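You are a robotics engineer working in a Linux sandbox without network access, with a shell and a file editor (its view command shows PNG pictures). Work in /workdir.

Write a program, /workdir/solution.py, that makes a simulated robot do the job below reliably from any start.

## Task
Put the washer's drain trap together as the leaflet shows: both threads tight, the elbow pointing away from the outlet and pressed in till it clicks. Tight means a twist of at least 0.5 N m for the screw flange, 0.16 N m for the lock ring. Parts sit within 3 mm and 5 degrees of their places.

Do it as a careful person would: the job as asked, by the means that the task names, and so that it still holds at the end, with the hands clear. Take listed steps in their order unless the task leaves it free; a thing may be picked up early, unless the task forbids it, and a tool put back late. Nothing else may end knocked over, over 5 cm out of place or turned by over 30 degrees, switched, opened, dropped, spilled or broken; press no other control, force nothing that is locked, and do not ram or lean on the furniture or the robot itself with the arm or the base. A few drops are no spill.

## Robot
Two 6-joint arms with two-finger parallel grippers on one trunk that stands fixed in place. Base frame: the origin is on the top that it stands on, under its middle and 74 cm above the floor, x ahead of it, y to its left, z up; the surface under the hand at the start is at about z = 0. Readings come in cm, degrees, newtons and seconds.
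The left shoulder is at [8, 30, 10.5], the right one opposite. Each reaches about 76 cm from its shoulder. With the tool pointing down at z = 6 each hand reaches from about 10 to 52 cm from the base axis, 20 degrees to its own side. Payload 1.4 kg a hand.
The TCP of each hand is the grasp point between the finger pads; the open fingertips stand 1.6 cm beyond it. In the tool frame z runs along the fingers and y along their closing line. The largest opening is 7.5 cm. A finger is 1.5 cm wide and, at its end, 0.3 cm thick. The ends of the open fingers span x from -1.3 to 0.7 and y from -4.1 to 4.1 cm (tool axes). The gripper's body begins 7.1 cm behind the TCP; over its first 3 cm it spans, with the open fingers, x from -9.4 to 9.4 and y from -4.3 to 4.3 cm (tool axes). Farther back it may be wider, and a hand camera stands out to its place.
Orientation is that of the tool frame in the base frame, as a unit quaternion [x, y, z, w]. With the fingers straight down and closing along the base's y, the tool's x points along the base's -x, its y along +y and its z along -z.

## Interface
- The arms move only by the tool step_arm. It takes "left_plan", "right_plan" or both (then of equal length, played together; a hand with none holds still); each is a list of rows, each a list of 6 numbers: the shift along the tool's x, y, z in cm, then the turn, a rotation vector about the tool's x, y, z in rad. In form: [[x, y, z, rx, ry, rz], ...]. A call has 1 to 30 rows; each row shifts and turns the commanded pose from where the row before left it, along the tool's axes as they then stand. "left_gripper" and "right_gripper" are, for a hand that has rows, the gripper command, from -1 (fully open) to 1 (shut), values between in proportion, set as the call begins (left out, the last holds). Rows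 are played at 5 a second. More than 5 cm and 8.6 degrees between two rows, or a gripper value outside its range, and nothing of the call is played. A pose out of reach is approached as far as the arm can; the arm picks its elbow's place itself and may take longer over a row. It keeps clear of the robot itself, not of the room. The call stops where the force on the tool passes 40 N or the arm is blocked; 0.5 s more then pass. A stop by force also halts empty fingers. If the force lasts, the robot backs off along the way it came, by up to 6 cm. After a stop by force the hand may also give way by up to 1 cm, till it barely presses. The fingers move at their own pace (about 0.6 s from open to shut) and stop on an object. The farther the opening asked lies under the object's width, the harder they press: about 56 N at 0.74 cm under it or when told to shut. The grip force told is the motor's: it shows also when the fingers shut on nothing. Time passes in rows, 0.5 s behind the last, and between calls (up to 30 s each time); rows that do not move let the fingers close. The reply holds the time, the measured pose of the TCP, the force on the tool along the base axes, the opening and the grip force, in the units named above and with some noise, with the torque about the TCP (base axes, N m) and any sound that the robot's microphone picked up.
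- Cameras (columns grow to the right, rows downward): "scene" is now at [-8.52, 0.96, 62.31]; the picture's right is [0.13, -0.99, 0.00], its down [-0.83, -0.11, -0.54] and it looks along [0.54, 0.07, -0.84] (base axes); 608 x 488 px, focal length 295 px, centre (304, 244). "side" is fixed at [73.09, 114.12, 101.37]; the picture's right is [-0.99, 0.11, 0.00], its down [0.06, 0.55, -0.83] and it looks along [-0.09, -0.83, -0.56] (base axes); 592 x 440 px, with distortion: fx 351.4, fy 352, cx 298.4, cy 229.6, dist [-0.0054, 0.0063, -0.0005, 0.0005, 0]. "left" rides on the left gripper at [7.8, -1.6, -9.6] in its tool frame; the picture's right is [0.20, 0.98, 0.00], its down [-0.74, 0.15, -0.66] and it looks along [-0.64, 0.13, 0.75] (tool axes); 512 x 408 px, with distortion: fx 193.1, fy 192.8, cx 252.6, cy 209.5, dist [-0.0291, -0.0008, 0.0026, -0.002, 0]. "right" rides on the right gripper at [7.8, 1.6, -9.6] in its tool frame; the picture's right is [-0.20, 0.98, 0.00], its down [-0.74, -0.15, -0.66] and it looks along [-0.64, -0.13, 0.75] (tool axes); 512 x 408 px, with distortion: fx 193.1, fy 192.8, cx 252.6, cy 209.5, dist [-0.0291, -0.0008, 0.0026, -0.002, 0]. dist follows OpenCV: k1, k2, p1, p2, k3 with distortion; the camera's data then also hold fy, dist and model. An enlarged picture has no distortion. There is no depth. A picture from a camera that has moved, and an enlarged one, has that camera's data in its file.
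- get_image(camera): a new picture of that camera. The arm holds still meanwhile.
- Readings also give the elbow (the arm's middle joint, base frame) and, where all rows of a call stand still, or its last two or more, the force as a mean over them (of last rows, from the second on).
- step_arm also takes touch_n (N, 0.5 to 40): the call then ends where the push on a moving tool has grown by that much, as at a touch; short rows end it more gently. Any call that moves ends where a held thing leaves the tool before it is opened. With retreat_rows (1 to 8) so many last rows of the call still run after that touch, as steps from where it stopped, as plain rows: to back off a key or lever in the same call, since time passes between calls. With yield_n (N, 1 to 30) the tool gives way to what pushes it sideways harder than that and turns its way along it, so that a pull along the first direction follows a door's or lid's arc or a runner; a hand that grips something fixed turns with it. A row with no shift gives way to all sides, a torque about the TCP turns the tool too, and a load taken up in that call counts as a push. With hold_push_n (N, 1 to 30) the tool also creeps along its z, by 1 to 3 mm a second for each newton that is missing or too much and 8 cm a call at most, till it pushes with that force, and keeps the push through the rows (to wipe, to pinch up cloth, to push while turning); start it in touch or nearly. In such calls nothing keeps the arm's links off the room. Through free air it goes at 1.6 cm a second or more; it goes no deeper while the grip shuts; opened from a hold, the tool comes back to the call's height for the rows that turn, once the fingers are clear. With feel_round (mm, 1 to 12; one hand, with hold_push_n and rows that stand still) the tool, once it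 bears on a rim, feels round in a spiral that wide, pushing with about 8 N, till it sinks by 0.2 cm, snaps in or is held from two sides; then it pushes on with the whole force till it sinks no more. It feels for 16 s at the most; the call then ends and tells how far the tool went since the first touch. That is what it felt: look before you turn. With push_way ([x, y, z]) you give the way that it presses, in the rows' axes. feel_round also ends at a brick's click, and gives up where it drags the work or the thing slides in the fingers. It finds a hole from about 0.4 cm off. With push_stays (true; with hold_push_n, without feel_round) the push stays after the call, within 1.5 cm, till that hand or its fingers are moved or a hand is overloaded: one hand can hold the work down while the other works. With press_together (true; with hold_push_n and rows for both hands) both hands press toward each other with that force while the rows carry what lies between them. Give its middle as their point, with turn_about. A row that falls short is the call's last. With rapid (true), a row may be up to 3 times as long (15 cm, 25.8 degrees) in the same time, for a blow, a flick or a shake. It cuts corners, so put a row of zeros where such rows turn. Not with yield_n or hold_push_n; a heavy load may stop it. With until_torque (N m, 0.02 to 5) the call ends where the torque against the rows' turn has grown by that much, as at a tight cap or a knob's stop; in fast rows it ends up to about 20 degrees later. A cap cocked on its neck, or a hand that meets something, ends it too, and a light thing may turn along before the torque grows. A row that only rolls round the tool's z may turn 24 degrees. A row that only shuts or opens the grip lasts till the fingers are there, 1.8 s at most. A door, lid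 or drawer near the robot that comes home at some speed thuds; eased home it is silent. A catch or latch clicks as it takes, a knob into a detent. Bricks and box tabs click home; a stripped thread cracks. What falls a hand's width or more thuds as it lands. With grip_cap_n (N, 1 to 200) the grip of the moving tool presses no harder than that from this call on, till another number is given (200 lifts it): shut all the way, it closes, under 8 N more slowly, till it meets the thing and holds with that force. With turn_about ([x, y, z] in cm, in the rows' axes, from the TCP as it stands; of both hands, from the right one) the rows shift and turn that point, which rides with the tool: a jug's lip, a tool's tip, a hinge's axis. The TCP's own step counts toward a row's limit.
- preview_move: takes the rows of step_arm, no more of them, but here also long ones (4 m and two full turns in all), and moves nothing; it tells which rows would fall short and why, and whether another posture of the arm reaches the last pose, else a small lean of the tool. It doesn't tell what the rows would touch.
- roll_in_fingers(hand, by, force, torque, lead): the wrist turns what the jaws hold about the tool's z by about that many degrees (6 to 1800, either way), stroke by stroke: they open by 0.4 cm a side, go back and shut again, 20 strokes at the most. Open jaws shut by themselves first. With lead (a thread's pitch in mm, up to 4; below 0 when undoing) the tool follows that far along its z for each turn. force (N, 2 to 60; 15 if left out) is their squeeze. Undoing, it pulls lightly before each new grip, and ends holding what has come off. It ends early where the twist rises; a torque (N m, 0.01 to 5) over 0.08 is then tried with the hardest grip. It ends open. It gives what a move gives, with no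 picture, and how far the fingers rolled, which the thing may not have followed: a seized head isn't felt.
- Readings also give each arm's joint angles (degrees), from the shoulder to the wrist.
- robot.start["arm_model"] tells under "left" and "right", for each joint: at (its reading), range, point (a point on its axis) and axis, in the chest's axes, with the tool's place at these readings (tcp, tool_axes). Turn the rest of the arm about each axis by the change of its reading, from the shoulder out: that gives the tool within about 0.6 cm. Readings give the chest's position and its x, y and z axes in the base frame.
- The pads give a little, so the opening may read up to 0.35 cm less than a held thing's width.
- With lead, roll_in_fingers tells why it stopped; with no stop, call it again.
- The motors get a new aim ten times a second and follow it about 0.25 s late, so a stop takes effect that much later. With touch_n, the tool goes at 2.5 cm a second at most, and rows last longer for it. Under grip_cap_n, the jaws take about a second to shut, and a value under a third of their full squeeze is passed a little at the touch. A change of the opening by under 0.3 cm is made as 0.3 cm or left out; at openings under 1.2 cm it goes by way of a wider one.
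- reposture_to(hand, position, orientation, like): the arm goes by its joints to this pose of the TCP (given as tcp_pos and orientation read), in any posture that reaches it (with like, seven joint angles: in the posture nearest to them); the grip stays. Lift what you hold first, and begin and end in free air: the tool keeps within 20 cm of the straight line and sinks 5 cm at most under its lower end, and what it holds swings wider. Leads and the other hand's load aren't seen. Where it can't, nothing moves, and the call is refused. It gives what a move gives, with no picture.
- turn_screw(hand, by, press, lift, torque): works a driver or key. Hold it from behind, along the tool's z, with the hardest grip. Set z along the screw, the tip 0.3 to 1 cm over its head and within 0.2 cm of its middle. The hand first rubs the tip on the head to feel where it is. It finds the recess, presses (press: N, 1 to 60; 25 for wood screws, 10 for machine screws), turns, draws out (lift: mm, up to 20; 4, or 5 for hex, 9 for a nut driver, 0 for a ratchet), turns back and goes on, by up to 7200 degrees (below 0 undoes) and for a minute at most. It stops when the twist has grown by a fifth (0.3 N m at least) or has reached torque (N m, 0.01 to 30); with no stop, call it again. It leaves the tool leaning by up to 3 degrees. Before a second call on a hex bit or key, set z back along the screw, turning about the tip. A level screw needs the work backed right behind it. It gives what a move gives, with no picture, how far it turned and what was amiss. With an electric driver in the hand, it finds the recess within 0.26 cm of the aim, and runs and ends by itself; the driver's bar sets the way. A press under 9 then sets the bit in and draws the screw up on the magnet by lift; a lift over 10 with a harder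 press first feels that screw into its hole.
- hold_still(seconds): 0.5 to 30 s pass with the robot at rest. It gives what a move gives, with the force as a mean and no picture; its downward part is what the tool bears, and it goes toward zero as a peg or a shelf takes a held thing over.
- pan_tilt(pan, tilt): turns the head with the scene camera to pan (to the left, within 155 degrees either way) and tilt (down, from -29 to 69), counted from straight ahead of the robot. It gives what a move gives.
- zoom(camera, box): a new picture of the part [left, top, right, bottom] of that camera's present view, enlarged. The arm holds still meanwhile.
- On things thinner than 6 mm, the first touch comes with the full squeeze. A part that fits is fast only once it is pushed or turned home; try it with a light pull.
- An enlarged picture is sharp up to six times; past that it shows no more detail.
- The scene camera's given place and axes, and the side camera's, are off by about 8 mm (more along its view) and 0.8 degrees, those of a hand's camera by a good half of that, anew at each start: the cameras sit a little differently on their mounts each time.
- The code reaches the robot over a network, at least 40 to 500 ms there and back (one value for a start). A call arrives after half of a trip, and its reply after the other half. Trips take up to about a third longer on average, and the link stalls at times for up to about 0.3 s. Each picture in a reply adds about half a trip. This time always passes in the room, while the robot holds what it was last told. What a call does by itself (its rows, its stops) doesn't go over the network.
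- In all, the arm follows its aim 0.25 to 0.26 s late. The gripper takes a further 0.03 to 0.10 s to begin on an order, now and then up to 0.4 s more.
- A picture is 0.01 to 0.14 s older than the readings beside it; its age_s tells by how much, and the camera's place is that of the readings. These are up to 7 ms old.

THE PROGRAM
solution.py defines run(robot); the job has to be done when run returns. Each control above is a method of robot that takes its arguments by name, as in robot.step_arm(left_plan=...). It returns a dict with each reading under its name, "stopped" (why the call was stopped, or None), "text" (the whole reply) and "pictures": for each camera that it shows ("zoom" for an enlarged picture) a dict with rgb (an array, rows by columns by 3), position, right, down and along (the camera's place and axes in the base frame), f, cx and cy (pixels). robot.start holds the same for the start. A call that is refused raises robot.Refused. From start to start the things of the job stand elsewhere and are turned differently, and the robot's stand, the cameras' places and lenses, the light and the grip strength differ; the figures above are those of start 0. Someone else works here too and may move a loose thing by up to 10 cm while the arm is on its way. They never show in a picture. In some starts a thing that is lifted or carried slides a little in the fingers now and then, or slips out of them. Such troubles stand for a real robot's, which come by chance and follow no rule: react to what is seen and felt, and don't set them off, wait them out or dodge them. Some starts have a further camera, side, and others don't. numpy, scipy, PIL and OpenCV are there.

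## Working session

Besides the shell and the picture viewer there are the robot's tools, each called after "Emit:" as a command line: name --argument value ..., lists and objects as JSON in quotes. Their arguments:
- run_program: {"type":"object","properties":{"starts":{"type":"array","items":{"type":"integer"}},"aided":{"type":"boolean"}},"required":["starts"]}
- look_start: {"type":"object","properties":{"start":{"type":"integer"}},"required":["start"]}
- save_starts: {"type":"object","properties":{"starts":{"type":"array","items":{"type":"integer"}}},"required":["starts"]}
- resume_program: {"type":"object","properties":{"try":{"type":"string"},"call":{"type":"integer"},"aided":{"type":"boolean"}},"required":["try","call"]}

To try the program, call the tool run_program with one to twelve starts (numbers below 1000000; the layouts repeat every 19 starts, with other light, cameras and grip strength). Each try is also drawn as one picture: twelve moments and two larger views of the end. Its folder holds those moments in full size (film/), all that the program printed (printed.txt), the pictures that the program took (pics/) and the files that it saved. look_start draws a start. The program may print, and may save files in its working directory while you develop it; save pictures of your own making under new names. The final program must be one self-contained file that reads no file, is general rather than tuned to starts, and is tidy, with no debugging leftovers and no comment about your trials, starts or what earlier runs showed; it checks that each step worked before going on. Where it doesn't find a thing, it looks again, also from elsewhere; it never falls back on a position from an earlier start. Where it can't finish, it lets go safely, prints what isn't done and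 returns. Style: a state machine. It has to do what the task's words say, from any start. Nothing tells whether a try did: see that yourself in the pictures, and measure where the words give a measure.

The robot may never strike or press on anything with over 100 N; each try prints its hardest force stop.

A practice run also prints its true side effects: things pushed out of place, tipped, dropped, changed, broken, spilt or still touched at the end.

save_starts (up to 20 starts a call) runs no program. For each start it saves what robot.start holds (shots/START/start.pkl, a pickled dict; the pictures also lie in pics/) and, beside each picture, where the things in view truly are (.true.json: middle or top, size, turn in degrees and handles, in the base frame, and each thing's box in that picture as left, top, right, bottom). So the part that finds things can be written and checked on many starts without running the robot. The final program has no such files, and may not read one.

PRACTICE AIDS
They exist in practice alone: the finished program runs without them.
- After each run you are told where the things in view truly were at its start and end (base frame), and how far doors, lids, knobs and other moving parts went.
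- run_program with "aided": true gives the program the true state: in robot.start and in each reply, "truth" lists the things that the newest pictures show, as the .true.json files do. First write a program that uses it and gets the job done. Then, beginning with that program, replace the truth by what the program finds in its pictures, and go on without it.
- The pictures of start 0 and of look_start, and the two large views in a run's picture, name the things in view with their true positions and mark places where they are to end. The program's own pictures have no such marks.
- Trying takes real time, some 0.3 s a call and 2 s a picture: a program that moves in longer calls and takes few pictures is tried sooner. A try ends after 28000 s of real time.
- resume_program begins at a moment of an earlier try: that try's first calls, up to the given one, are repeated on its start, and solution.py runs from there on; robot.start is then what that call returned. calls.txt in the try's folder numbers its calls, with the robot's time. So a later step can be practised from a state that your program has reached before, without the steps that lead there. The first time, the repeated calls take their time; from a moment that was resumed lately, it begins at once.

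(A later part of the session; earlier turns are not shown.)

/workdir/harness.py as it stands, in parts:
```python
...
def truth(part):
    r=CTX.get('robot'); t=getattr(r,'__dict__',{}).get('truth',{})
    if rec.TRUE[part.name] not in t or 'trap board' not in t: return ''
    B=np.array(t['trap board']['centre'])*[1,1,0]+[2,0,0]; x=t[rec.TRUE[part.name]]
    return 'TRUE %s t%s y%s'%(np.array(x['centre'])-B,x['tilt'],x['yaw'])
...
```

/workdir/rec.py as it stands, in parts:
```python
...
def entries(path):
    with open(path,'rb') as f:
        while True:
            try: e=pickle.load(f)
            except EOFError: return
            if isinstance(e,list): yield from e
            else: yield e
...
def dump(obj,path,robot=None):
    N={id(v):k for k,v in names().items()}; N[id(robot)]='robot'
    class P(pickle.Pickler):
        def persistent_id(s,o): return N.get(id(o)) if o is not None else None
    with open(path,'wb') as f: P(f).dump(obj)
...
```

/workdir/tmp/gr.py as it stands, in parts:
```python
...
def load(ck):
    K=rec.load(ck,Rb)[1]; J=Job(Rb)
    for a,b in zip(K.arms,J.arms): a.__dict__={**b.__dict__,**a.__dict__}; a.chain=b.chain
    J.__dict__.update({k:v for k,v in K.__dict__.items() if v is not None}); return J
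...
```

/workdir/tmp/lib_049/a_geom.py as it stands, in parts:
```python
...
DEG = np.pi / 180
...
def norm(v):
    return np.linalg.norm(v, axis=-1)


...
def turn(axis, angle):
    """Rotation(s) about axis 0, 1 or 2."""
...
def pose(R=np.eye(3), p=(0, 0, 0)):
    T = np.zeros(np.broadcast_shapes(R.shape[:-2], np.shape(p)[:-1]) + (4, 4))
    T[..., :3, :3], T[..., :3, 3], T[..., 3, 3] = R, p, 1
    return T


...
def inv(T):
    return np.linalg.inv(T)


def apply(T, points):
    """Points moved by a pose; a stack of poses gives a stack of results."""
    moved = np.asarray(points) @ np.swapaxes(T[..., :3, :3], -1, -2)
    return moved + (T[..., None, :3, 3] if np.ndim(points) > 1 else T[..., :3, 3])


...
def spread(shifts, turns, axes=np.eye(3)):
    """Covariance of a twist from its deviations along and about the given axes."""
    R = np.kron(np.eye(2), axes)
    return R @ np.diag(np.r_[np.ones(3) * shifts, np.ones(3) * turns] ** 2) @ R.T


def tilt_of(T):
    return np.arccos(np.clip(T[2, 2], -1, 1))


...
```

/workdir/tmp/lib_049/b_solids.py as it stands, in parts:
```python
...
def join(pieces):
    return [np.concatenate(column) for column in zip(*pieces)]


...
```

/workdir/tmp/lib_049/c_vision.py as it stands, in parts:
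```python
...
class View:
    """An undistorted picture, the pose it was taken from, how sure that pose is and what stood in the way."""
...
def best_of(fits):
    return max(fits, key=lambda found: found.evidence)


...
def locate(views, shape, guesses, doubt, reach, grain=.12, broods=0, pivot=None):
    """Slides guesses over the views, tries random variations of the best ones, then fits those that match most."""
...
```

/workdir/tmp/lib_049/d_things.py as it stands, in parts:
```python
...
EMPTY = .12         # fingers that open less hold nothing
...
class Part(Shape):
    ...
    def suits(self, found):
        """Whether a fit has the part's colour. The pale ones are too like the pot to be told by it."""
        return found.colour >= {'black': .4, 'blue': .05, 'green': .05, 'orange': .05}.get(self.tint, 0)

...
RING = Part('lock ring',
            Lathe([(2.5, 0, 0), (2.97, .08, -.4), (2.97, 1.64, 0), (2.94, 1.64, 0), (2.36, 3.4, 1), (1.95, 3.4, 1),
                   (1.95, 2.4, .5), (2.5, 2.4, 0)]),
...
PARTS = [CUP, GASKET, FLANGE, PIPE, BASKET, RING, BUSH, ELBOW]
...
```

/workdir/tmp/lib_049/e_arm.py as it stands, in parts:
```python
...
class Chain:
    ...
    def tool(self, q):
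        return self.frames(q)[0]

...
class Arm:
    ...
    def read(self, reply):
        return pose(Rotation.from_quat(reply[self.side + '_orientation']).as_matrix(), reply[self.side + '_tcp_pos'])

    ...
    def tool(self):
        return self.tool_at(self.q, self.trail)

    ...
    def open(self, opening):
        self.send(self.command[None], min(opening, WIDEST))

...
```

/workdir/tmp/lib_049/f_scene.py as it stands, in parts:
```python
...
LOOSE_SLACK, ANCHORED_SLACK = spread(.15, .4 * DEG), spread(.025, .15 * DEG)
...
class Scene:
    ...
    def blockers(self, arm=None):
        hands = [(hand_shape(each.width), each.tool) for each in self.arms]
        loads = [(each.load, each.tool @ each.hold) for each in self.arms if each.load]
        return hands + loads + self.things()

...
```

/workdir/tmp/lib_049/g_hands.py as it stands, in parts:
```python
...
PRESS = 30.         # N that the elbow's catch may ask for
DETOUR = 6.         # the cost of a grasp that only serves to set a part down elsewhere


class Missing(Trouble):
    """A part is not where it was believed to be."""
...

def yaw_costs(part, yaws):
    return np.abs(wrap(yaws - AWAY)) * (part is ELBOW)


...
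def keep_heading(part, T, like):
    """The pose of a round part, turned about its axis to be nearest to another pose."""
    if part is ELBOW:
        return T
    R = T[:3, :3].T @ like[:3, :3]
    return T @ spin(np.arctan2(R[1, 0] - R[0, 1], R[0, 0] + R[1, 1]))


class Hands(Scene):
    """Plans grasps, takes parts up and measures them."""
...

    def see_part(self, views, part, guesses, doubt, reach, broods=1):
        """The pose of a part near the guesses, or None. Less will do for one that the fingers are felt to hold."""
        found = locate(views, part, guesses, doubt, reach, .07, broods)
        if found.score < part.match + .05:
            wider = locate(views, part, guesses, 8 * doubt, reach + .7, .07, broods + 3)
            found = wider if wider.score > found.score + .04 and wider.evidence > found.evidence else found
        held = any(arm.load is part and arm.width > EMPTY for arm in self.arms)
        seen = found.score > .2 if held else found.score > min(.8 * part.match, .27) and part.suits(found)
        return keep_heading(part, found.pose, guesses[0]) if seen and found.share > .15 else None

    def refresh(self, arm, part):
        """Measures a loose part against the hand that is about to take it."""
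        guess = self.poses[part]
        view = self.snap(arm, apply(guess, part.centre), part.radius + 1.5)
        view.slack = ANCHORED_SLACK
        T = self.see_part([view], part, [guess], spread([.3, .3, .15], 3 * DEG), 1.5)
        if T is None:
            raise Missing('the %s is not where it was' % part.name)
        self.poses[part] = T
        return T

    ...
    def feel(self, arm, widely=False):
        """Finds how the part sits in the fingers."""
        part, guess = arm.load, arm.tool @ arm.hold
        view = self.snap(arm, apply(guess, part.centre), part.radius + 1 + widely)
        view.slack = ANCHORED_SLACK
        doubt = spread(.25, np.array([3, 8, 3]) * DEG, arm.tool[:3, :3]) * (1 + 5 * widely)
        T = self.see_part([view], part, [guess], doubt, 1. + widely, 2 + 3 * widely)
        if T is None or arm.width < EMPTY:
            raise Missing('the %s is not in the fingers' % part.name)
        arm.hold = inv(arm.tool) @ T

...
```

```bash
cd /workdir && cat > tmp/heldtest.py <<'E'
import os; os.environ['OMP_NUM_THREADS']='1'
import sys; sys.path[:0]=['/workdir/tmp']
from gr import *
cv2.setNumThreads(1)
class Refused(Exception): pass
def turned(arm,T,ys,xs):
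    about=arm.tool
    return [about@pose(turn(1,a*DEG)@turn(0,b*DEG))@inv(about)@T for a in ys for b in xs]
def pick(found,wider): return wider if wider.score>found.score+.04 and wider.evidence>found.evidence else found
def cases(k,n):
    for i,c in enumerate(pickle.load(open('tmp/held.pkl','rb'))):
        if i%n!=k: continue
        J=load(c['ck']); arm=J.arm; part=arm.load
        view=View(c['pic'],arm.tool@arm.mount,ANCHORED_SLACK,J.blockers(),arm.cast)
        yield i,c,J,arm,part,view,arm.tool@inv(J.grasp.tool)
if __name__=='__main__':
  k=int(sys.argv[1]); res=[]
  for i,c,J,arm,part,view,guess0 in cases(k,2):
    doubt=spread(.25,np.array([3,8,3])*DEG,arm.tool[:3,:3])
    for slip in (0,(25 if i%4<2 else -25)):
        if slip and i%8>3: continue
        guess=turned(arm,guess0,[slip],[0])[0]
        found=locate([view],part,[guess],doubt,1.,.07,2); r=dict(i=i,ck=c['ck'],part=part.name,slip=slip,centre=c['centre'],tilt=c['tilt'],first=found)
        if found.score<part.match+.05:
            t=time.process_time()
            r['A']=locate([view],part,[guess],8*doubt,1.7,.07,5); t1=time.process_time()
            r['B']=locate([view],part,turned(arm,guess,range(-45,46,15),(-10,0,10)),doubt,1.,.07,2); t2=time.process_time()
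            r['cpu']=(t1-t,t2-t1)
        res.append(r)
  pickle.dump(res,open('tmp/heldres%d.pkl'%k,'wb'))
E
(python tmp/heldtest.py 0 & python tmp/heldtest.py 1 & wait) 2>&1 | tail -5; ls -la tmp/heldres*
```

```text
-rw-r--r-- 1 agent agent 565095 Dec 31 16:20 tmp/heldres0.pkl
-rw-r--r-- 1 agent agent 562736 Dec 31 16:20 tmp/heldres1.pkl
```

```bash
cd /workdir && cat > tmp/heldev.py <<'E'
import sys; sys.path[:0]=['/workdir/tmp']
from gr import *
from collections import Counter
R=pickle.load(open('tmp/heldres0.pkl','rb'))+pickle.load(open('tmp/heldres1.pkl','rb'))
P={p.name:p for p in PARTS}
def pick(found,wider): return wider if wider.score>found.score+.04 and wider.evidence>found.evidence else found
def bad(r,f):
    return abs(tilt_of(f.pose)/DEG-r['tilt'])>8 or norm(apply(f.pose,P[r['part']].centre)-r['centre'])>1.0
S={'first':lambda r:r['first'],'A':lambda r:pick(r['first'],r['A']),'B':lambda r:pick(r['first'],r['B']),
   'AB':lambda r:pick(r['first'],best_of([r['A'],r['B']])),
   'BA':lambda r:(lambda f:pick(f,r['A']) if f.score<P[r['part']].match+.05 else f)(pick(r['first'],r['B']))}
for slip in (0,1):
    rs=[r for r in R if bool(r['slip'])==bool(slip)]
    print('slip',slip,len(rs),'poor first',sum('A' in r for r in rs))
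    for n,s in S.items():
        c=Counter(r['part'] for r in rs if bad(r,s(r) if 'A' in r else r['first'])); print('  %-6s'%n,sum(c.values()),dict(c))
print('cpu',np.mean([r['cpu'] for r in R if 'A' in r],0).round(2).tolist())
d=lambda r,f:'t%3.0f s%.2f e%3.0f d%.1f'%(tilt_of(f.pose)/DEG,f.score,f.evidence,norm(apply(f.pose,P[r['part']].centre)-r['centre']))
for r in R:
    if not r['slip'] and 'A' in r and (bad(r,S['A'](r)) or bad(r,S['AB'](r))): print(r['i'],r['ck'][5:-10],'T%d'%r['tilt'],'|',' | '.join(d(r,r[k]) for k in ('first','A','B')))
E
python tmp/heldev.py | cut -c1-170 | head -60
```

```text
slip 0 627 poor first 156
  first  4 {'elbow': 3, 'flange': 1}
  A      8 {'elbow': 3, 'lock ring': 4, 'bush': 1}
  B      4 {'elbow': 3, 'flange': 1}
  AB     5 {'elbow': 3, 'bush': 1, 'lock ring': 1}
  BA     5 {'elbow': 3, 'bush': 1, 'lock ring': 1}
slip 1 315 poor first 261
  first  183 {'cup': 44, 'elbow': 8, 'bush': 10, 'lock ring': 28, 'pipe': 40, 'basket': 21, 'flange': 25, 'gasket': 7}
  A      75 {'cup': 11, 'elbow': 6, 'lock ring': 23, 'pipe': 29, 'bush': 4, 'gasket': 1, 'flange': 1}
  B      18 {'elbow': 3, 'lock ring': 14, 'bush': 1}
  AB     20 {'elbow': 3, 'lock ring': 15, 'pipe': 1, 'bush': 1}
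  BA     18 {'elbow': 3, 'lock ring': 14, 'bush': 1}
cpu [0.5, 0.3]
32 040_start27/ck_0653_elbow T3 | t 19 s0.28 e  4 d0.4 | t 18 s0.18 e-11 d0.2 | t 26 s0.27 e  3 d0.7
160 041_start14/ck_0466_elbow T5 | t 21 s0.32 e 10 d0.6 | t 21 s0.20 e -8 d0.9 | t 21 s0.31 e  9 d0.6
246 041_start3/ck_0942_lockring T8 | t 12 s0.27 e  3 d0.0 | t 36 s0.34 e  4 d0.5 | t  7 s0.48 e 33 d0.1
247 041_start3/ck_0969_lockring T11 | t 13 s0.23 e -3 d0.2 | t 32 s0.28 e  1 d0.7 | t 10 s0.40 e 22 d0.2
359 041_start9/ck_0376_bush T165 | t162 s0.26 e  1 d0.7 | t157 s0.32 e  4 d1.0 | t160 s0.28 e  2 d0.7
481 047_start86/ck_0538_lockring T173 | t174 s0.27 e  3 d0.3 | t125 s0.36 e  6 d0.7 | t168 s0.25 e -0 d0.5
615 052_start117/ck_0528_lockring T2 | t  9 s0.24 e -1 d0.1 | t 37 s0.34 e  3 d0.7 | t  2 s0.54 e 36 d0.2
```

```bash
cd /workdir && cat >> tmp/heldev.py <<'E'
print()
for r in R:
    if r['slip'] and 'A' in r and bad(r,S['B'](r)): print(r['i'],r['ck'][5:-10],r['slip'],'T%d'%r['tilt'],'|',' | '.join(d(r,r[k]) for k in ('first','A','B')))
print('unslipped poor firsts where B gains:',sum(1 for r in R if not r['slip'] and 'A' in r and r['B'].evidence>r['first'].evidence+8),'A gains:',sum(1 for r in R if not r['slip'] and 'A' in r and r['A'].evidence>r['first'].evidence+8))
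print('A beats B by 8:',[(r['i'],r['part'],r['slip']) for r in R if 'A' in r and r['A'].evidence>max(r['B'].evidence,r['first'].evidence)+8])
print('slipped, bad, but first thought good:',[(r['i'],r['part'],d(r,r['first']),r['tilt']) for r in R if 'A' not in r and bad(r,r['first'])])
E
python tmp/heldev.py | cut -c1-600 | tail -23
```

```text
481 047_start86/ck_0538_lockring T173 | t174 s0.27 e  3 d0.3 | t125 s0.36 e  6 d0.7 | t168 s0.25 e -0 d0.5
615 052_start117/ck_0528_lockring T2 | t  9 s0.24 e -1 d0.1 | t 37 s0.34 e  3 d0.7 | t  2 s0.54 e 36 d0.2

32 040_start27/ck_0653_elbow 25 T3 | t 19 s0.20 e -8 d0.8 | t 20 s0.25 e  0 d0.2 | t 22 s0.17 e-12 d0.9
64 040_start32/ck_0459_lockring 25 T1 | t 36 s0.29 e  2 d0.3 | t 35 s0.32 e  3 d0.5 | t 46 s0.31 e  3 d0.3
152 041_start11/ck_0630_lockring 25 T1 | t 31 s0.25 e -0 d0.2 | t 31 s0.32 e  3 d0.2 | t 33 s0.31 e  3 d0.3
160 041_start14/ck_0466_elbow 25 T5 | t 33 s0.13 e-17 d2.2 | t 11 s0.22 e -6 d1.5 | t 21 s0.31 e  9 d0.6
168 041_start14/ck_0722_lockring 25 T1 | t 35 s0.22 e -1 d0.9 | t 47 s0.29 e  2 d0.9 | t 48 s0.25 e  0 d0.9
248 041_start3/ck_1003_lockring 25 T1 | t 38 s0.26 e  0 d0.4 | t 44 s0.39 e  7 d0.1 | t 44 s0.27 e  1 d0.6
272 041_start4/ck_0899_lockring 25 T16 | t 55 s0.46 e 10 d0.3 | t 55 s0.47 e 10 d0.2 | t 59 s0.29 e  2 d0.5
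320 041_start7/ck_0623_lockring 25 T1 | t 32 s0.29 e  2 d0.2 | t 33 s0.42 e  8 d0.7 | t 46 s0.33 e  4 d0.6
560 047_start93/ck_0581_lockring 25 T0 | t 29 s0.35 e  4 d0.2 | t 29 s0.44 e  9 d0.7 | t 33 s0.36 e  5 d0.4
616 052_start117/ck_0685_lockring 25 T1 | t 33 s0.36 e  5 d0.2 | t 28 s0.43 e  9 d0.6 | t 29 s0.37 e  5 d0.2
73 040_start34/ck_0463_lockring 25 T0 | t 30 s0.25 e  0 d0.3 | t 33 s0.39 e  6 d0.1 | t 35 s0.36 e  5 d0.3
81 040_start35/ck_0384_lockring 25 T1 | t 38 s0.26 e  0 d0.1 | t 48 s0.36 e  6 d0.7 | t 45 s0.31 e  3 d0.3
89 040_start36/ck_0380_lockring 25 T1 | t 29 s0.39 e  6 d0.1 | t 28 s0.40 e  7 d0.2 | t 33 s0.38 e  6 d0.3
337 041_start8/ck_0347_lockring 25 T0 | t 35 s0.40 e  7 d0.2 | t 33 s0.42 e  8 d0.3 | t 42 s0.35 e  5 d0.4
385 046_start75/ck_0462_lockring 25 T0 | t 34 s0.33 e  4 d0.5 | t 27 s0.42 e  8 d0.7 | t 39 s0.32 e  3 d0.7
483 047_start86/ck_0609_lockring -25 T147 | t170 s0.44 e  8 d0.8 | t168 s0.49 e 11 d0.5 | t167 s0.45 e  9 d0.8
593 047_start95/ck_0929_bush 25 T180 | t169 s0.20 e -5 d0.3 | t163 s0.31 e  6 d0.2 | t167 s0.28 e  4 d0.2
unslipped poor firsts where B gains: 9 A gains: 4
A beats B by 8: [(32, 'elbow', 25), (278, 'flange', 0), (322, 'cup', -25), (466, 'pipe', -25), (19, 'pipe', -25), (59, 'cup', -25), (577, 'lock ring', 25)]
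slipped, bad, but first thought good: [(343, 'elbow', 't 68 s0.44 e 21 d1.1', 68), (529, 'elbow', 't 88 s0.41 e 17 d0.4', 97)]
```

```bash
cd /workdir && sed -n '/^class Lathe/,/^class Hull/p' lib/b_solids.py | sed -n '1,62p'
```

```text
class Lathe:
    """A turned body. Profile rows are (r, z, mark); a corner with a negative mark shows only as a contour."""

    def __init__(self, profile):
        profile = np.array(profile, float)
        self.a, self.b, self.mark = profile[:, :2], np.roll(profile[:, :2], -1, 0), profile[:, 2]
        self.normal = unit(self.b - self.a)[:, ::-1] * [1, -1]
        self.length = norm(self.b - self.a)
        section = [a + t * (b - a) for a, b, n in zip(self.a, self.b, self.length)
                   for t in np.arange(0, 1, 1 / np.ceil(n / 1.2))]
        self.skin = self.revolve(np.array(section), 20)

    @staticmethod
    def revolve(section, count):
        return (turn(2, midpoints(count) * 2 * np.pi)[:, :, ::2] @ section.T).transpose(2, 0, 1).reshape(-1, 3)

    def circles(self, eye):
        count, marked = 56, self.mark != 0
        after, before = self.normal[marked], np.roll(self.normal, 1, 0)[marked]
        points = self.revolve(self.a[marked], count)
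        faces = [((eye - points) * self.revolve(n, count)).sum(1) > 0 for n in (after, before)]
        mark = np.repeat(self.mark[marked], count)
        weights = np.where(faces[0] != faces[1], np.abs(mark), np.maximum(mark, 0) * faces[0])
        return (points, unit(np.cross(Z, points)), self.revolve(unit(after + before), count),
                weights * 2 * np.pi * norm(points[:, :2]) / count)

    def flanks(self, eye, side):
        count, outer = 7, self.normal[:, 0] > .3
        at = (self.a[outer, None] + midpoints(count)[:, None] * (self.b - self.a)[outer, None]).reshape(-1, 2)
        n = np.repeat(self.normal[outer], count, 0)
        cos = (at[:, 0] - n[:, 1] * (eye[2] - at[:, 1]) / n[:, 0]) / max(norm(eye[:2]), 1e-6)
        out = turn(2, heading_of(eye) + side * np.arccos(np.clip(cos, -1, 1)))[:, :, 0]
        return (at[:, :1] * out + at[:, 1:] * Z, n[:, :1] * Z - n[:, 1:] * out, n[:, :1] * out + n[:, 1:] * Z,
                np.repeat(self.length[outer] / count, count) * (np.abs(cos) < 1))

    def edges(self, eye):
        return join([self.circles(eye), self.flanks(eye, 1), self.flanks(eye, -1)])

    def hits(self, eye, points):
        ray = points - eye
        (r0, z0), (dr, dz) = self.a.T, (self.b - self.a).T
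        dz = np.where(np.abs(dz) < 1e-3, 1e-3, dz)
        radius, growth = r0 + dr / dz * (eye[2] - z0), ray[:, 2:] * dr / dz
        a = (ray[:, :2] ** 2).sum(1)[:, None] - growth ** 2 + 1e-12
        b = (ray[:, :2] @ eye[:2])[:, None] - radius * growth
        square = b * b - a * (eye[:2] @ eye[:2] - radius ** 2)
        t = (-b + np.array([-1, 1])[:, None, None] * np.sqrt(np.abs(square))) / a
        along = (eye[2] + t * ray[:, 2:] - z0) / dz
        return np.where((square > 0) & (along >= 0) & (along <= 1) & (t > 0), t, np.inf).min((0, 2))

    def gap(self, points):
        p, side = np.c_[norm(points[:, :2]), points[:, 2]][:, None] - self.a, self.b - self.a
        t = np.clip((p * side).sum(2) / self.length ** 2, 0, 1)
        crossed = ((p[..., 1] > 0) != (p[..., 1] > side[:, 1])) & ((p * self.normal).sum(2) * side[:, 1] < 0)
        return norm(p - t[..., None] * side).min(1) * np.where(crossed.sum(1) % 2, -1, 1)


class Hull:
```

```bash
cd /workdir && cp -r lib tmp/lib_051 && sed -i 's/Lathe(\[(2.5, 0, 0), (2.97, .08, -.4)/Lathe([(2.5, 0, -.4), (2.97, .08, -.4)/' lib/d_things.py && diff lib/d_things.py tmp/lib_051/d_things.py
python - <<'E'
s=open('tmp/heldtest.py').read()
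s=s.replace("            r['cpu']","            r['C']=locate([view],part,turned(arm,guess,range(-45,46,15),(-10,0,10)),8*doubt,1.7,.07,5)\n            r['cpu']")
open('tmp/heldtest.py','w').write(s)
s=open('tmp/heldev.py').read()
s=s.replace("   'AB':","   'C':lambda r:pick(r['first'],r['C']),'BC':lambda r:pick(r['first'],best_of([r['C'],r['B']])),\n   'AB':").replace("('first','A','B')","('first','A','B','C')")
open('tmp/heldev.py','w').write(s)
E
(python tmp/heldtest.py 0 & python tmp/heldtest.py 1 & wait) 2>&1 | tail -5; python tmp/heldev.py | cut -c1-300
```

```text
140c140
<             Lathe([(2.5, 0, -.4), (2.97, .08, -.4), (2.97, 1.64, 0), (2.94, 1.64, 0), (2.36, 3.4, 1), (1.95, 3.4, 1),
---
>             Lathe([(2.5, 0, 0), (2.97, .08, -.4), (2.97, 1.64, 0), (2.94, 1.64, 0), (2.36, 3.4, 1), (1.95, 3.4, 1),
slip 0 627 poor first 155
  first  4 {'elbow': 3, 'flange': 1}
  A      5 {'elbow': 3, 'bush': 1, 'lock ring': 1}
  B      4 {'elbow': 3, 'flange': 1}
  C      4 {'elbow': 3, 'bush': 1}
  BC     4 {'elbow': 3, 'bush': 1}
  AB     4 {'elbow': 3, 'bush': 1}
  BA     4 {'elbow': 3, 'bush': 1}
slip 1 315 poor first 261
  first  179 {'cup': 44, 'elbow': 8, 'bush': 10, 'lock ring': 24, 'pipe': 40, 'basket': 21, 'flange': 25, 'gasket': 7}
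  A      64 {'cup': 11, 'elbow': 6, 'lock ring': 12, 'pipe': 29, 'bush': 4, 'gasket': 1, 'flange': 1}
  B      5 {'elbow': 3, 'lock ring': 1, 'bush': 1}
  C      23 {'elbow': 4, 'lock ring': 9, 'pipe': 6, 'cup': 1, 'bush': 2, 'flange': 1}
  BC     5 {'elbow': 3, 'lock ring': 1, 'bush': 1}
  AB     6 {'elbow': 3, 'pipe': 1, 'lock ring': 1, 'bush': 1}
  BA     5 {'elbow': 3, 'lock ring': 1, 'bush': 1}
cpu [0.55, 0.34]
32 040_start27/ck_0653_elbow T3 | t 19 s0.28 e  4 d0.4 | t 18 s0.18 e-11 d0.2 | t 26 s0.27 e  3 d0.7 | t 25 s0.19 e -9 d0.8
160 041_start14/ck_0466_elbow T5 | t 21 s0.32 e 10 d0.6 | t 21 s0.20 e -8 d0.9 | t 21 s0.31 e  9 d0.6 | t 18 s0.28 e  4 d0.8
359 041_start9/ck_0376_bush T165 | t162 s0.26 e  1 d0.7 | t157 s0.32 e  4 d1.0 | t160 s0.28 e  2 d0.7 | t159 s0.31 e  4 d0.9
615 052_start117/ck_0528_lockring T2 | t  9 s0.24 e -1 d0.1 | t 33 s0.29 e  2 d0.6 | t  2 s0.54 e 36 d0.2 | t  2 s0.54 e 36 d0.2

32 040_start27/ck_0653_elbow 25 T3 | t 19 s0.20 e -8 d0.8 | t 20 s0.25 e  0 d0.2 | t 22 s0.17 e-12 d0.9 | t 20 s0.20 e -7 d0.7
160 041_start14/ck_0466_elbow 25 T5 | t 33 s0.13 e-17 d2.2 | t 11 s0.22 e -6 d1.5 | t 21 s0.31 e  9 d0.6 | t 23 s0.22 e -4 d0.4
483 047_start86/ck_0609_lockring -25 T147 | t175 s0.28 e  2 d0.7 | t170 s0.34 e  6 d0.7 | t170 s0.34 e  6 d1.0 | t169 s0.35 e  6 d0.7
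593 047_start95/ck_0929_bush 25 T180 | t169 s0.20 e -5 d0.3 | t163 s0.31 e  6 d0.2 | t167 s0.28 e  4 d0.2 | t161 s0.27 e  2 d0.4
unslipped poor firsts where B gains: 9 A gains: 6
A beats B by 8: [(32, 'elbow', 25), (278, 'flange', 0), (322, 'cup', -25), (466, 'pipe', -25), (19, 'pipe', -25), (59, 'cup', -25), (427, 'lock ring', 0), (577, 'lock ring', 25)]
slipped, bad, but first thought good: [(343, 'elbow', 't 68 s0.44 e 21 d1.1', 68), (529, 'elbow', 't 88 s0.41 e 17 d0.4', 97)]
```

```bash
cd /workdir && python - <<'E'
p='lib/g_hands.py'; s=open(p).read()
a=s.index("    def see_part("); b=s.index("    def refresh(")
s=s[:a]+'''    def see_part(self, views, part, guesses, doubt, reach, broods=1):
        """The pose of a part near the guesses, or None. One that the fingers are felt to hold may have turned between
        them, and less will do for it."""
        holders = [arm.tool for arm in self.arms if arm.load is part and arm.width > EMPTY]
        searches = [(tool @ SLIPS @ inv(tool) @ guesses[0], looseness(tool), 1., .07, 2) for tool in holders]
        found = locate(views, part, guesses, doubt, reach, .07, broods)
        for search in searches + [(guesses, 8 * doubt, reach + .7, .07, broods + 3)]:
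            if found.score < part.match + .05:
                wider = locate(views, part, *search)
                found = wider if wider.score > found.score + .04 and wider.evidence > found.evidence else found
        seen = found.score > .2 if holders else found.score > min(.8 * part.match, .27) and part.suits(found)
        return keep_heading(part, found.pose, guesses[0]) if seen and found.share > .15 else None

'''+s[b:]
s=s.replace('''        doubt = spread(.25, np.array([3, 8, 3]) * DEG, arm.tool[:3, :3]) * (1 + 5 * widely)
        T = self.see_part([view], part, [guess], doubt, 1. + widely, 2 + 3 * widely)
''','''        T = self.see_part([view], part, [guess], looseness(arm.tool) * (1 + 5 * widely), 1. + widely, 2 + 3 * widely)
''')
s=s.replace('''only serves to set a part down elsewhere
''','''only serves to set a part down elsewhere
# How a part may have turned between the fingers, in the tool's frame.
SLIPS = pose(np.array([turn(1, a * DEG) @ turn(0, b * DEG) for a in range(-45, 46, 15) for b in (-10, 0, 10)]))
''')
s=s.replace('''def yaw_costs(''','''def looseness(tool):
    """The doubt in the pose of a part in the fingers, which is greatest about their closing line."""
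    return spread(.25, np.array([3, 8, 3]) * DEG, tool[:3, :3])


def yaw_costs(''')
open(p,'w').write(s)
E
diff lib/g_hands.py tmp/lib_051/g_hands.py | grep -c '^[<>]'
cat > tmp/gaugetest.py <<'E'
import os; os.environ['OMP_NUM_THREADS']='1'
import sys; sys.path[:0]=['/workdir/tmp']
from gr import *
import h_job
cv2.setNumThreads(1)
class Refused(Exception): pass
h_job.print=lambda *a:None
res=[]; CUR={}
class Play(rec.Replay):
    def __init__(s,log): s.log=log; s.i=0; s.truth={}
    def __getattr__(s,n):
        def g(**k):
            e=s.log[s.i+1]; assert e[0]==n; s.i+=1
            if isinstance(e[2],str): raise s.Refused(e[2])
            for t in e[2].get('truth') or []: s.truth[t['name']]=(s.i,t)
            return e[2]
        return g
def see_part(self,views,part,guesses,doubt,reach,broods=1):
    holders=[arm.tool for arm in self.arms if arm.load is part and arm.width>EMPTY]
    found=locate(views,part,guesses,doubt,reach,.07,broods); r=dict(run=CUR['run'],call=self.robot.i,state=CUR['state'],part=part.name,first=found,n=len(views))
    if found.score<part.match+.05:
        r['A']=wider=locate(views,part,guesses,8*doubt,reach+.7,.07,broods+3)
        if holders: r['B']=locate(views,part,holders[0]@SLIPS@inv(holders[0])@guesses[0],looseness(holders[0]),1.,.07,2)
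        found=wider if wider.score>found.score+.04 and wider.evidence>found.evidence else found
    t=self.robot.truth
    if holders and rec.TRUE[part.name] in t and t[rec.TRUE[part.name]][0]>=self.robot.i-1:
        u=t[rec.TRUE[part.name]][1]; r.update(centre=np.array(u['centre'])-CUR['B'],tilt=u['tilt']); res.append(r)
    seen=found.score>.2 if holders else found.score>min(.8*part.match,.27) and part.suits(found)
    return keep_heading(part,found.pose,guesses[0]) if seen and found.share>.15 else None
Hands.see_part=see_part
k=int(sys.argv[1])
for d in (sorted(glob.glob('runs/052_start*'))+sorted(glob.glob('runs/046_start*')))[k::2]:
    log=list(rec.entries(d+'/log.pkl'))
    for ck in sorted(glob.glob(d+'/ck_*_insert.pkl')+glob.glob(d+'/ck_*_align.pkl')+glob.glob(d+'/ck_*_press.pkl')):
        x=rec.load(ck,Rb); J=load(ck); P=Play(log); P.i=x[0]; J.robot=P
        for a in J.arms: a.robot=P
        CUR.update(run=d[5:],state=x[2],B=np.array(x[3]['trap board']['centre'])*[1,1,0]+[2,0,0])
        try: getattr(J,x[2])()
        except (AssertionError,Trouble,IndexError): pass
    del log
    pickle.dump(res,open('tmp/gaugeres%d.pkl'%k,'wb'))
E
(python tmp/gaugetest.py 0 & python tmp/gaugetest.py 1 & wait) 2>&1 | tail -5; ls -la tmp/gaugeres*
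```

```text
25
-rw-r--r-- 1 agent agent 340455 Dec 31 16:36 tmp/gaugeres0.pkl
-rw-r--r-- 1 agent agent 254204 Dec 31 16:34 tmp/gaugeres1.pkl
```

```bash
cd /workdir && cat > tmp/gaugeev.py <<'E'
import sys; sys.path[:0]=['/workdir/tmp']
from gr import *
from collections import Counter
R=pickle.load(open('tmp/gaugeres0.pkl','rb'))+pickle.load(open('tmp/gaugeres1.pkl','rb'))
P={p.name:p for p in PARTS}
def pick(found,wider): return wider if wider.score>found.score+.04 and wider.evidence>found.evidence else found
def old(r): return pick(r['first'],r['A']) if 'A' in r else r['first']
def new(r):
    if 'A' not in r: return r['first']
    f=pick(r['first'],r['B']); return pick(f,r['A']) if f.score<P[r['part']].match+.05 else f
d=lambda r,f:'t%3.0f s%.2f e%3.0f d%.2f'%(tilt_of(f.pose)/DEG,f.score,f.evidence,norm(apply(f.pose,P[r['part']].centre)-r['centre']))
print(len(R),'poor',Counter(r['part'] for r in R if 'A' in r))
n=0
for r in R:
    if new(r) is not old(r):
        n+=1
        if '117' not in r['run'] or n%4==0: print(r['run'],r['call'],r['state'],r['part'],'T%d'%r['tilt'],'| old',d(r,old(r)),'| new',d(r,new(r)))
print('still off:')
for r in R:
    if abs(tilt_of(new(r).pose)/DEG-r['tilt'])>5: print(r['run'],r['call'],r['state'],r['part'],'T%d'%r['tilt'],'| old',d(r,old(r)),'| new',d(r,new(r)))
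E
python tmp/gaugeev.py | head -60
```

```text
632 poor Counter({'lock ring': 46, 'cup': 40, 'pipe': 22, 'bush': 18, 'flange': 14, 'gasket': 3})
052_start117 559 align lock ring T40 | old t  5 s0.24 e -0 d0.33 | new t 38 s0.42 e 16 d0.12
052_start117 605 align lock ring T44 | old t  3 s0.23 e -2 d0.51 | new t 38 s0.31 e  6 d0.39
still off:
052_start117 541 align lock ring T41 | old t  5 s0.25 e  0 d0.38 | new t  6 s0.25 e -0 d0.45
052_start117 587 align lock ring T45 | old t  3 s0.23 e -1 d0.52 | new t  3 s0.23 e -1 d0.52
052_start117 599 align lock ring T45 | old t  4 s0.23 e -1 d0.44 | new t  4 s0.23 e -1 d0.44
052_start117 605 align lock ring T44 | old t  3 s0.23 e -2 d0.51 | new t 38 s0.31 e  6 d0.39
052_start117 621 align lock ring T50 | old t  3 s0.20 e -4 d0.91 | new t 16 s0.24 e -0 d0.49
052_start117 627 align lock ring T49 | old t  4 s0.21 e -3 d1.08 | new t  4 s0.21 e -3 d1.08
052_start117 633 align lock ring T49 | old t  5 s0.22 e -2 d1.20 | new t  5 s0.22 e -2 d1.20
052_start117 639 align lock ring T49 | old t  5 s0.23 e -2 d1.21 | new t  5 s0.23 e -2 d1.21
052_start117 645 align lock ring T50 | old t  5 s0.20 e -4 d1.15 | new t  5 s0.20 e -4 d1.15
052_start117 651 align lock ring T49 | old t  6 s0.20 e -4 d1.37 | new t  6 s0.20 e -4 d1.37
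```

```bash
cd /workdir; sed -n '580,606p' runs/051_start117/calls.txt | tr '\n' ';'; ls runs/051_start117/film; python - <<'E'
import cv2,glob,json,numpy as np,re
fs=sorted(f for f in glob.glob('runs/051_start117/pics/*.png'))
print(len(fs),fs[-3:])
sel=[f for f in fs if 556<=int(re.search(r'/(\d+)_',f)[1])<=606]
if not sel: print([f[-16:] for f in fs[:5]])
for f in sel:
    j=json.load(open(f[:-4]+'.json')); print(f[-14:],{k:np.round(j[k],2).tolist() for k in ('position','along') if k in j})
ims=[cv2.putText(cv2.resize(cv2.imread(f),(375,300)),f.split('/')[-1][:4],(5,20),0,.7,(0,0,255),2) for f in sel[:12]]
while len(ims)%4: ims.append(ims[0]*0)
cv2.imwrite('tmp/m.png',np.vstack([np.hstack(ims[i:i+4]) for i in range(0,len(ims),4)]))
E
```

```text
580 924.8 s step_arm;581 924.9 s zoom;582 927.4 s step_arm;583 927.6 s zoom;584 929.1 s step_arm;585 929.9 s step_arm;586 931.2 s step_arm;587 932.0 s step_arm;588 932.9 s step_arm;589 933.8 s step_arm;590 934.6 s step_arm;591 935.5 s step_arm;592 936.3 s step_arm;593 937.2 s step_arm;594 938.0 s step_arm;595 939.5 s step_arm;596 941.3 s step_arm;597 941.5 s zoom;598 946.2 s step_arm;599 947.6 s step_arm;600 947.7 s zoom;601 951.2 s step_arm;602 951.3 s zoom;603 951.7 s zoom;604 954.0 s step_arm;605 955.6 s step_arm;606 957.3 s step_arm;00_0s.png
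01_60s.png
02_103s.png
03_173s.png
04_249s.png
05_389s.png
06_546s.png
07_793s.png
08_930s.png
09_1145s.png
10_1340s.png
11_1596s.png
347 ['runs/051_start117/pics/990_zoom.png', 'runs/051_start117/pics/996_zoom.png', 'runs/051_start117/pics/998_zoom.png']
['ics/000_left.png', 'cs/000_right.png', 'cs/000_scene.png', 'ics/000_side.png', 'ics/004_zoom.png']Traceback (most recent call last):
  File "<stdin>", line 10, in <module>
    return _nx.concatenate(arrs, 0, dtype=dtype, casting=casting)
           ~~~~~~~~~~~~~~~^^^^^^^^^^^^^^^^^^^^^^^^^^^^^^^^^^^^^^^
ValueError: need at least one array to concatenate
```

```bash
cd /workdir && python - <<'E'
import cv2,glob,json,numpy as np,re
fs=sorted(glob.glob('runs/051_start117/pics/*.png'))
sel=[f for f in fs if 556<=int(f.split('/')[-1].split('_')[0])<=606]
for f in sel:
    j=json.load(open(f[:-4]+'.json')); print(f[-12:],{k:np.round(j[k],2).tolist() for k in ('position','along') if k in j})
ims=[cv2.putText(cv2.resize(cv2.imread(f),(350,280)),f.split('/')[-1][:3],(5,20),0,.7,(0,0,255),2) for f in sel[:11]+['runs/051_start117/film/08_930s.png']]
while len(ims)%4: ims.append(ims[0]*0)
cv2.imwrite('tmp/m.png',np.vstack([np.hstack(ims[i:i+4]) for i in range(0,len(ims),4)]))
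E
```

```text
560_zoom.png {'position': [24.28, 12.9, 13.62], 'along': [0.79, -0.53, 0.31]}
561_zoom.png {'position': [27.62, -15.25, 24.84], 'along': [0.28, 0.95, -0.13]}
565_zoom.png {'position': [24.21, 13.04, 15.55], 'along': [0.79, -0.53, 0.31]}
567_zoom.png {'position': [23.41, 13.48, 15.69], 'along': [0.82, -0.53, 0.2]}
569_zoom.png {'position': [23.35, 13.46, 15.74], 'along': [0.82, -0.53, 0.19]}
570_zoom.png {'position': [28.12, -16.03, 26.09], 'along': [0.12, 0.99, -0.09]}
575_zoom.png {'position': [24.22, 12.94, 14.48], 'along': [0.81, -0.52, 0.26]}
576_zoom.png {'position': [28.15, -16.03, 26.17], 'along': [0.13, 0.99, -0.09]}
582_zoom.png {'position': [24.33, 12.77, 14.48], 'along': [0.81, -0.52, 0.26]}
583_zoom.png {'position': [28.16, -16.07, 26.26], 'along': [0.13, 0.99, -0.08]}
588_zoom.png {'position': [24.41, 12.71, 14.33], 'along': [0.81, -0.52, 0.27]}
589_zoom.png {'position': [28.18, -16.04, 26.34], 'along': [0.13, 0.99, -0.08]}
594_zoom.png {'position': [24.37, 12.57, 14.18], 'along': [0.81, -0.52, 0.28]}
595_zoom.png {'position': [28.2, -16.08, 26.41], 'along': [0.13, 0.99, -0.08]}
600_zoom.png {'position': [24.46, 12.58, 14.11], 'along': [0.81, -0.52, 0.29]}
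601_zoom.png {'position': [28.21, -16.08, 26.46], 'along': [0.13, 0.99, -0.08]}
606_zoom.png {'position': [24.53, 12.53, 14.13], 'along': [0.81, -0.51, 0.28]}
```

View /workdir/tmp/m.png

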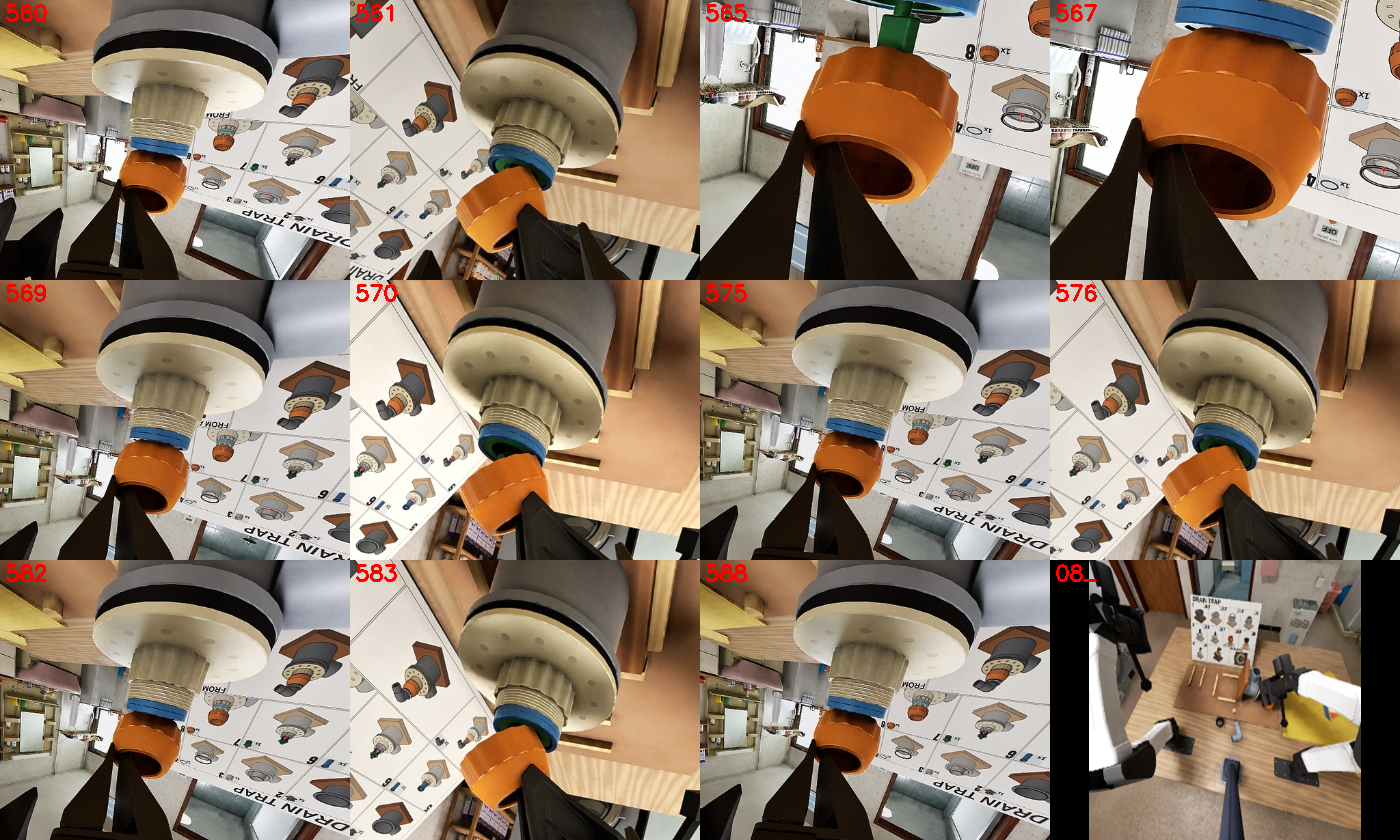

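```bash
cd /workdir && python - <<'E'
import cv2,glob,json,numpy as np,re
fs=sorted(glob.glob('runs/051_start117/pics/*_zoom.png'),key=lambda f:int(f.split('/')[-1].split('_')[0]))
calls=[int(l.split()[0]) for l in open('runs/051_start117/calls.txt') if l.strip().endswith('zoom')]
print(len(fs),len(calls))
sel=[(c,f) for c,f in zip(calls,fs) if 557<=c<=600]
for c,f in sel:
    j=json.load(open(f[:-4]+'.json')); print(c,f[-12:],{k:np.round(j[k],2).tolist() for k in ('position','along') if k in j})
ims=[cv2.putText(cv2.resize(cv2.imread(f),(400,320)),str(c),(5,20),0,.7,(0,0,255),2) for c,f in sel[:9]]
while len(ims)%3: ims.append(ims[0]*0)
cv2.imwrite('tmp/m.png',np.vstack([np.hstack(ims[i:i+3]) for i in range(0,len(ims),3)]))
E
```

```text
343 343
557 607_zoom.png {'position': [28.19, -16.06, 26.5], 'along': [0.13, 0.99, -0.08]}
561 612_zoom.png {'position': [24.49, 12.64, 15.99], 'along': [0.81, -0.51, 0.28]}
572 623_zoom.png {'position': [28.63, -5.21, 27.88], 'along': [0.57, -0.18, -0.8]}
574 625_zoom.png {'position': [19.28, -22.62, 23.98], 'along': [0.77, 0.11, -0.63]}
576 627_zoom.png {'position': [31.26, -30.98, 23.87], 'along': [0.19, 0.86, -0.48]}
581 632_zoom.png {'position': [20.67, -21.57, 17.2], 'along': [0.84, 0.37, -0.41]}
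583 634_zoom.png {'position': [20.75, -21.48, 11.34], 'along': [0.84, 0.36, -0.41]}
597 649_zoom.png {'position': [20.55, -21.59, 11.57], 'along': [0.84, 0.36, -0.41]}
600 652_zoom.png {'position': [27.99, -1.96, 23.91], 'along': [0.66, 0.63, -0.41]}
```

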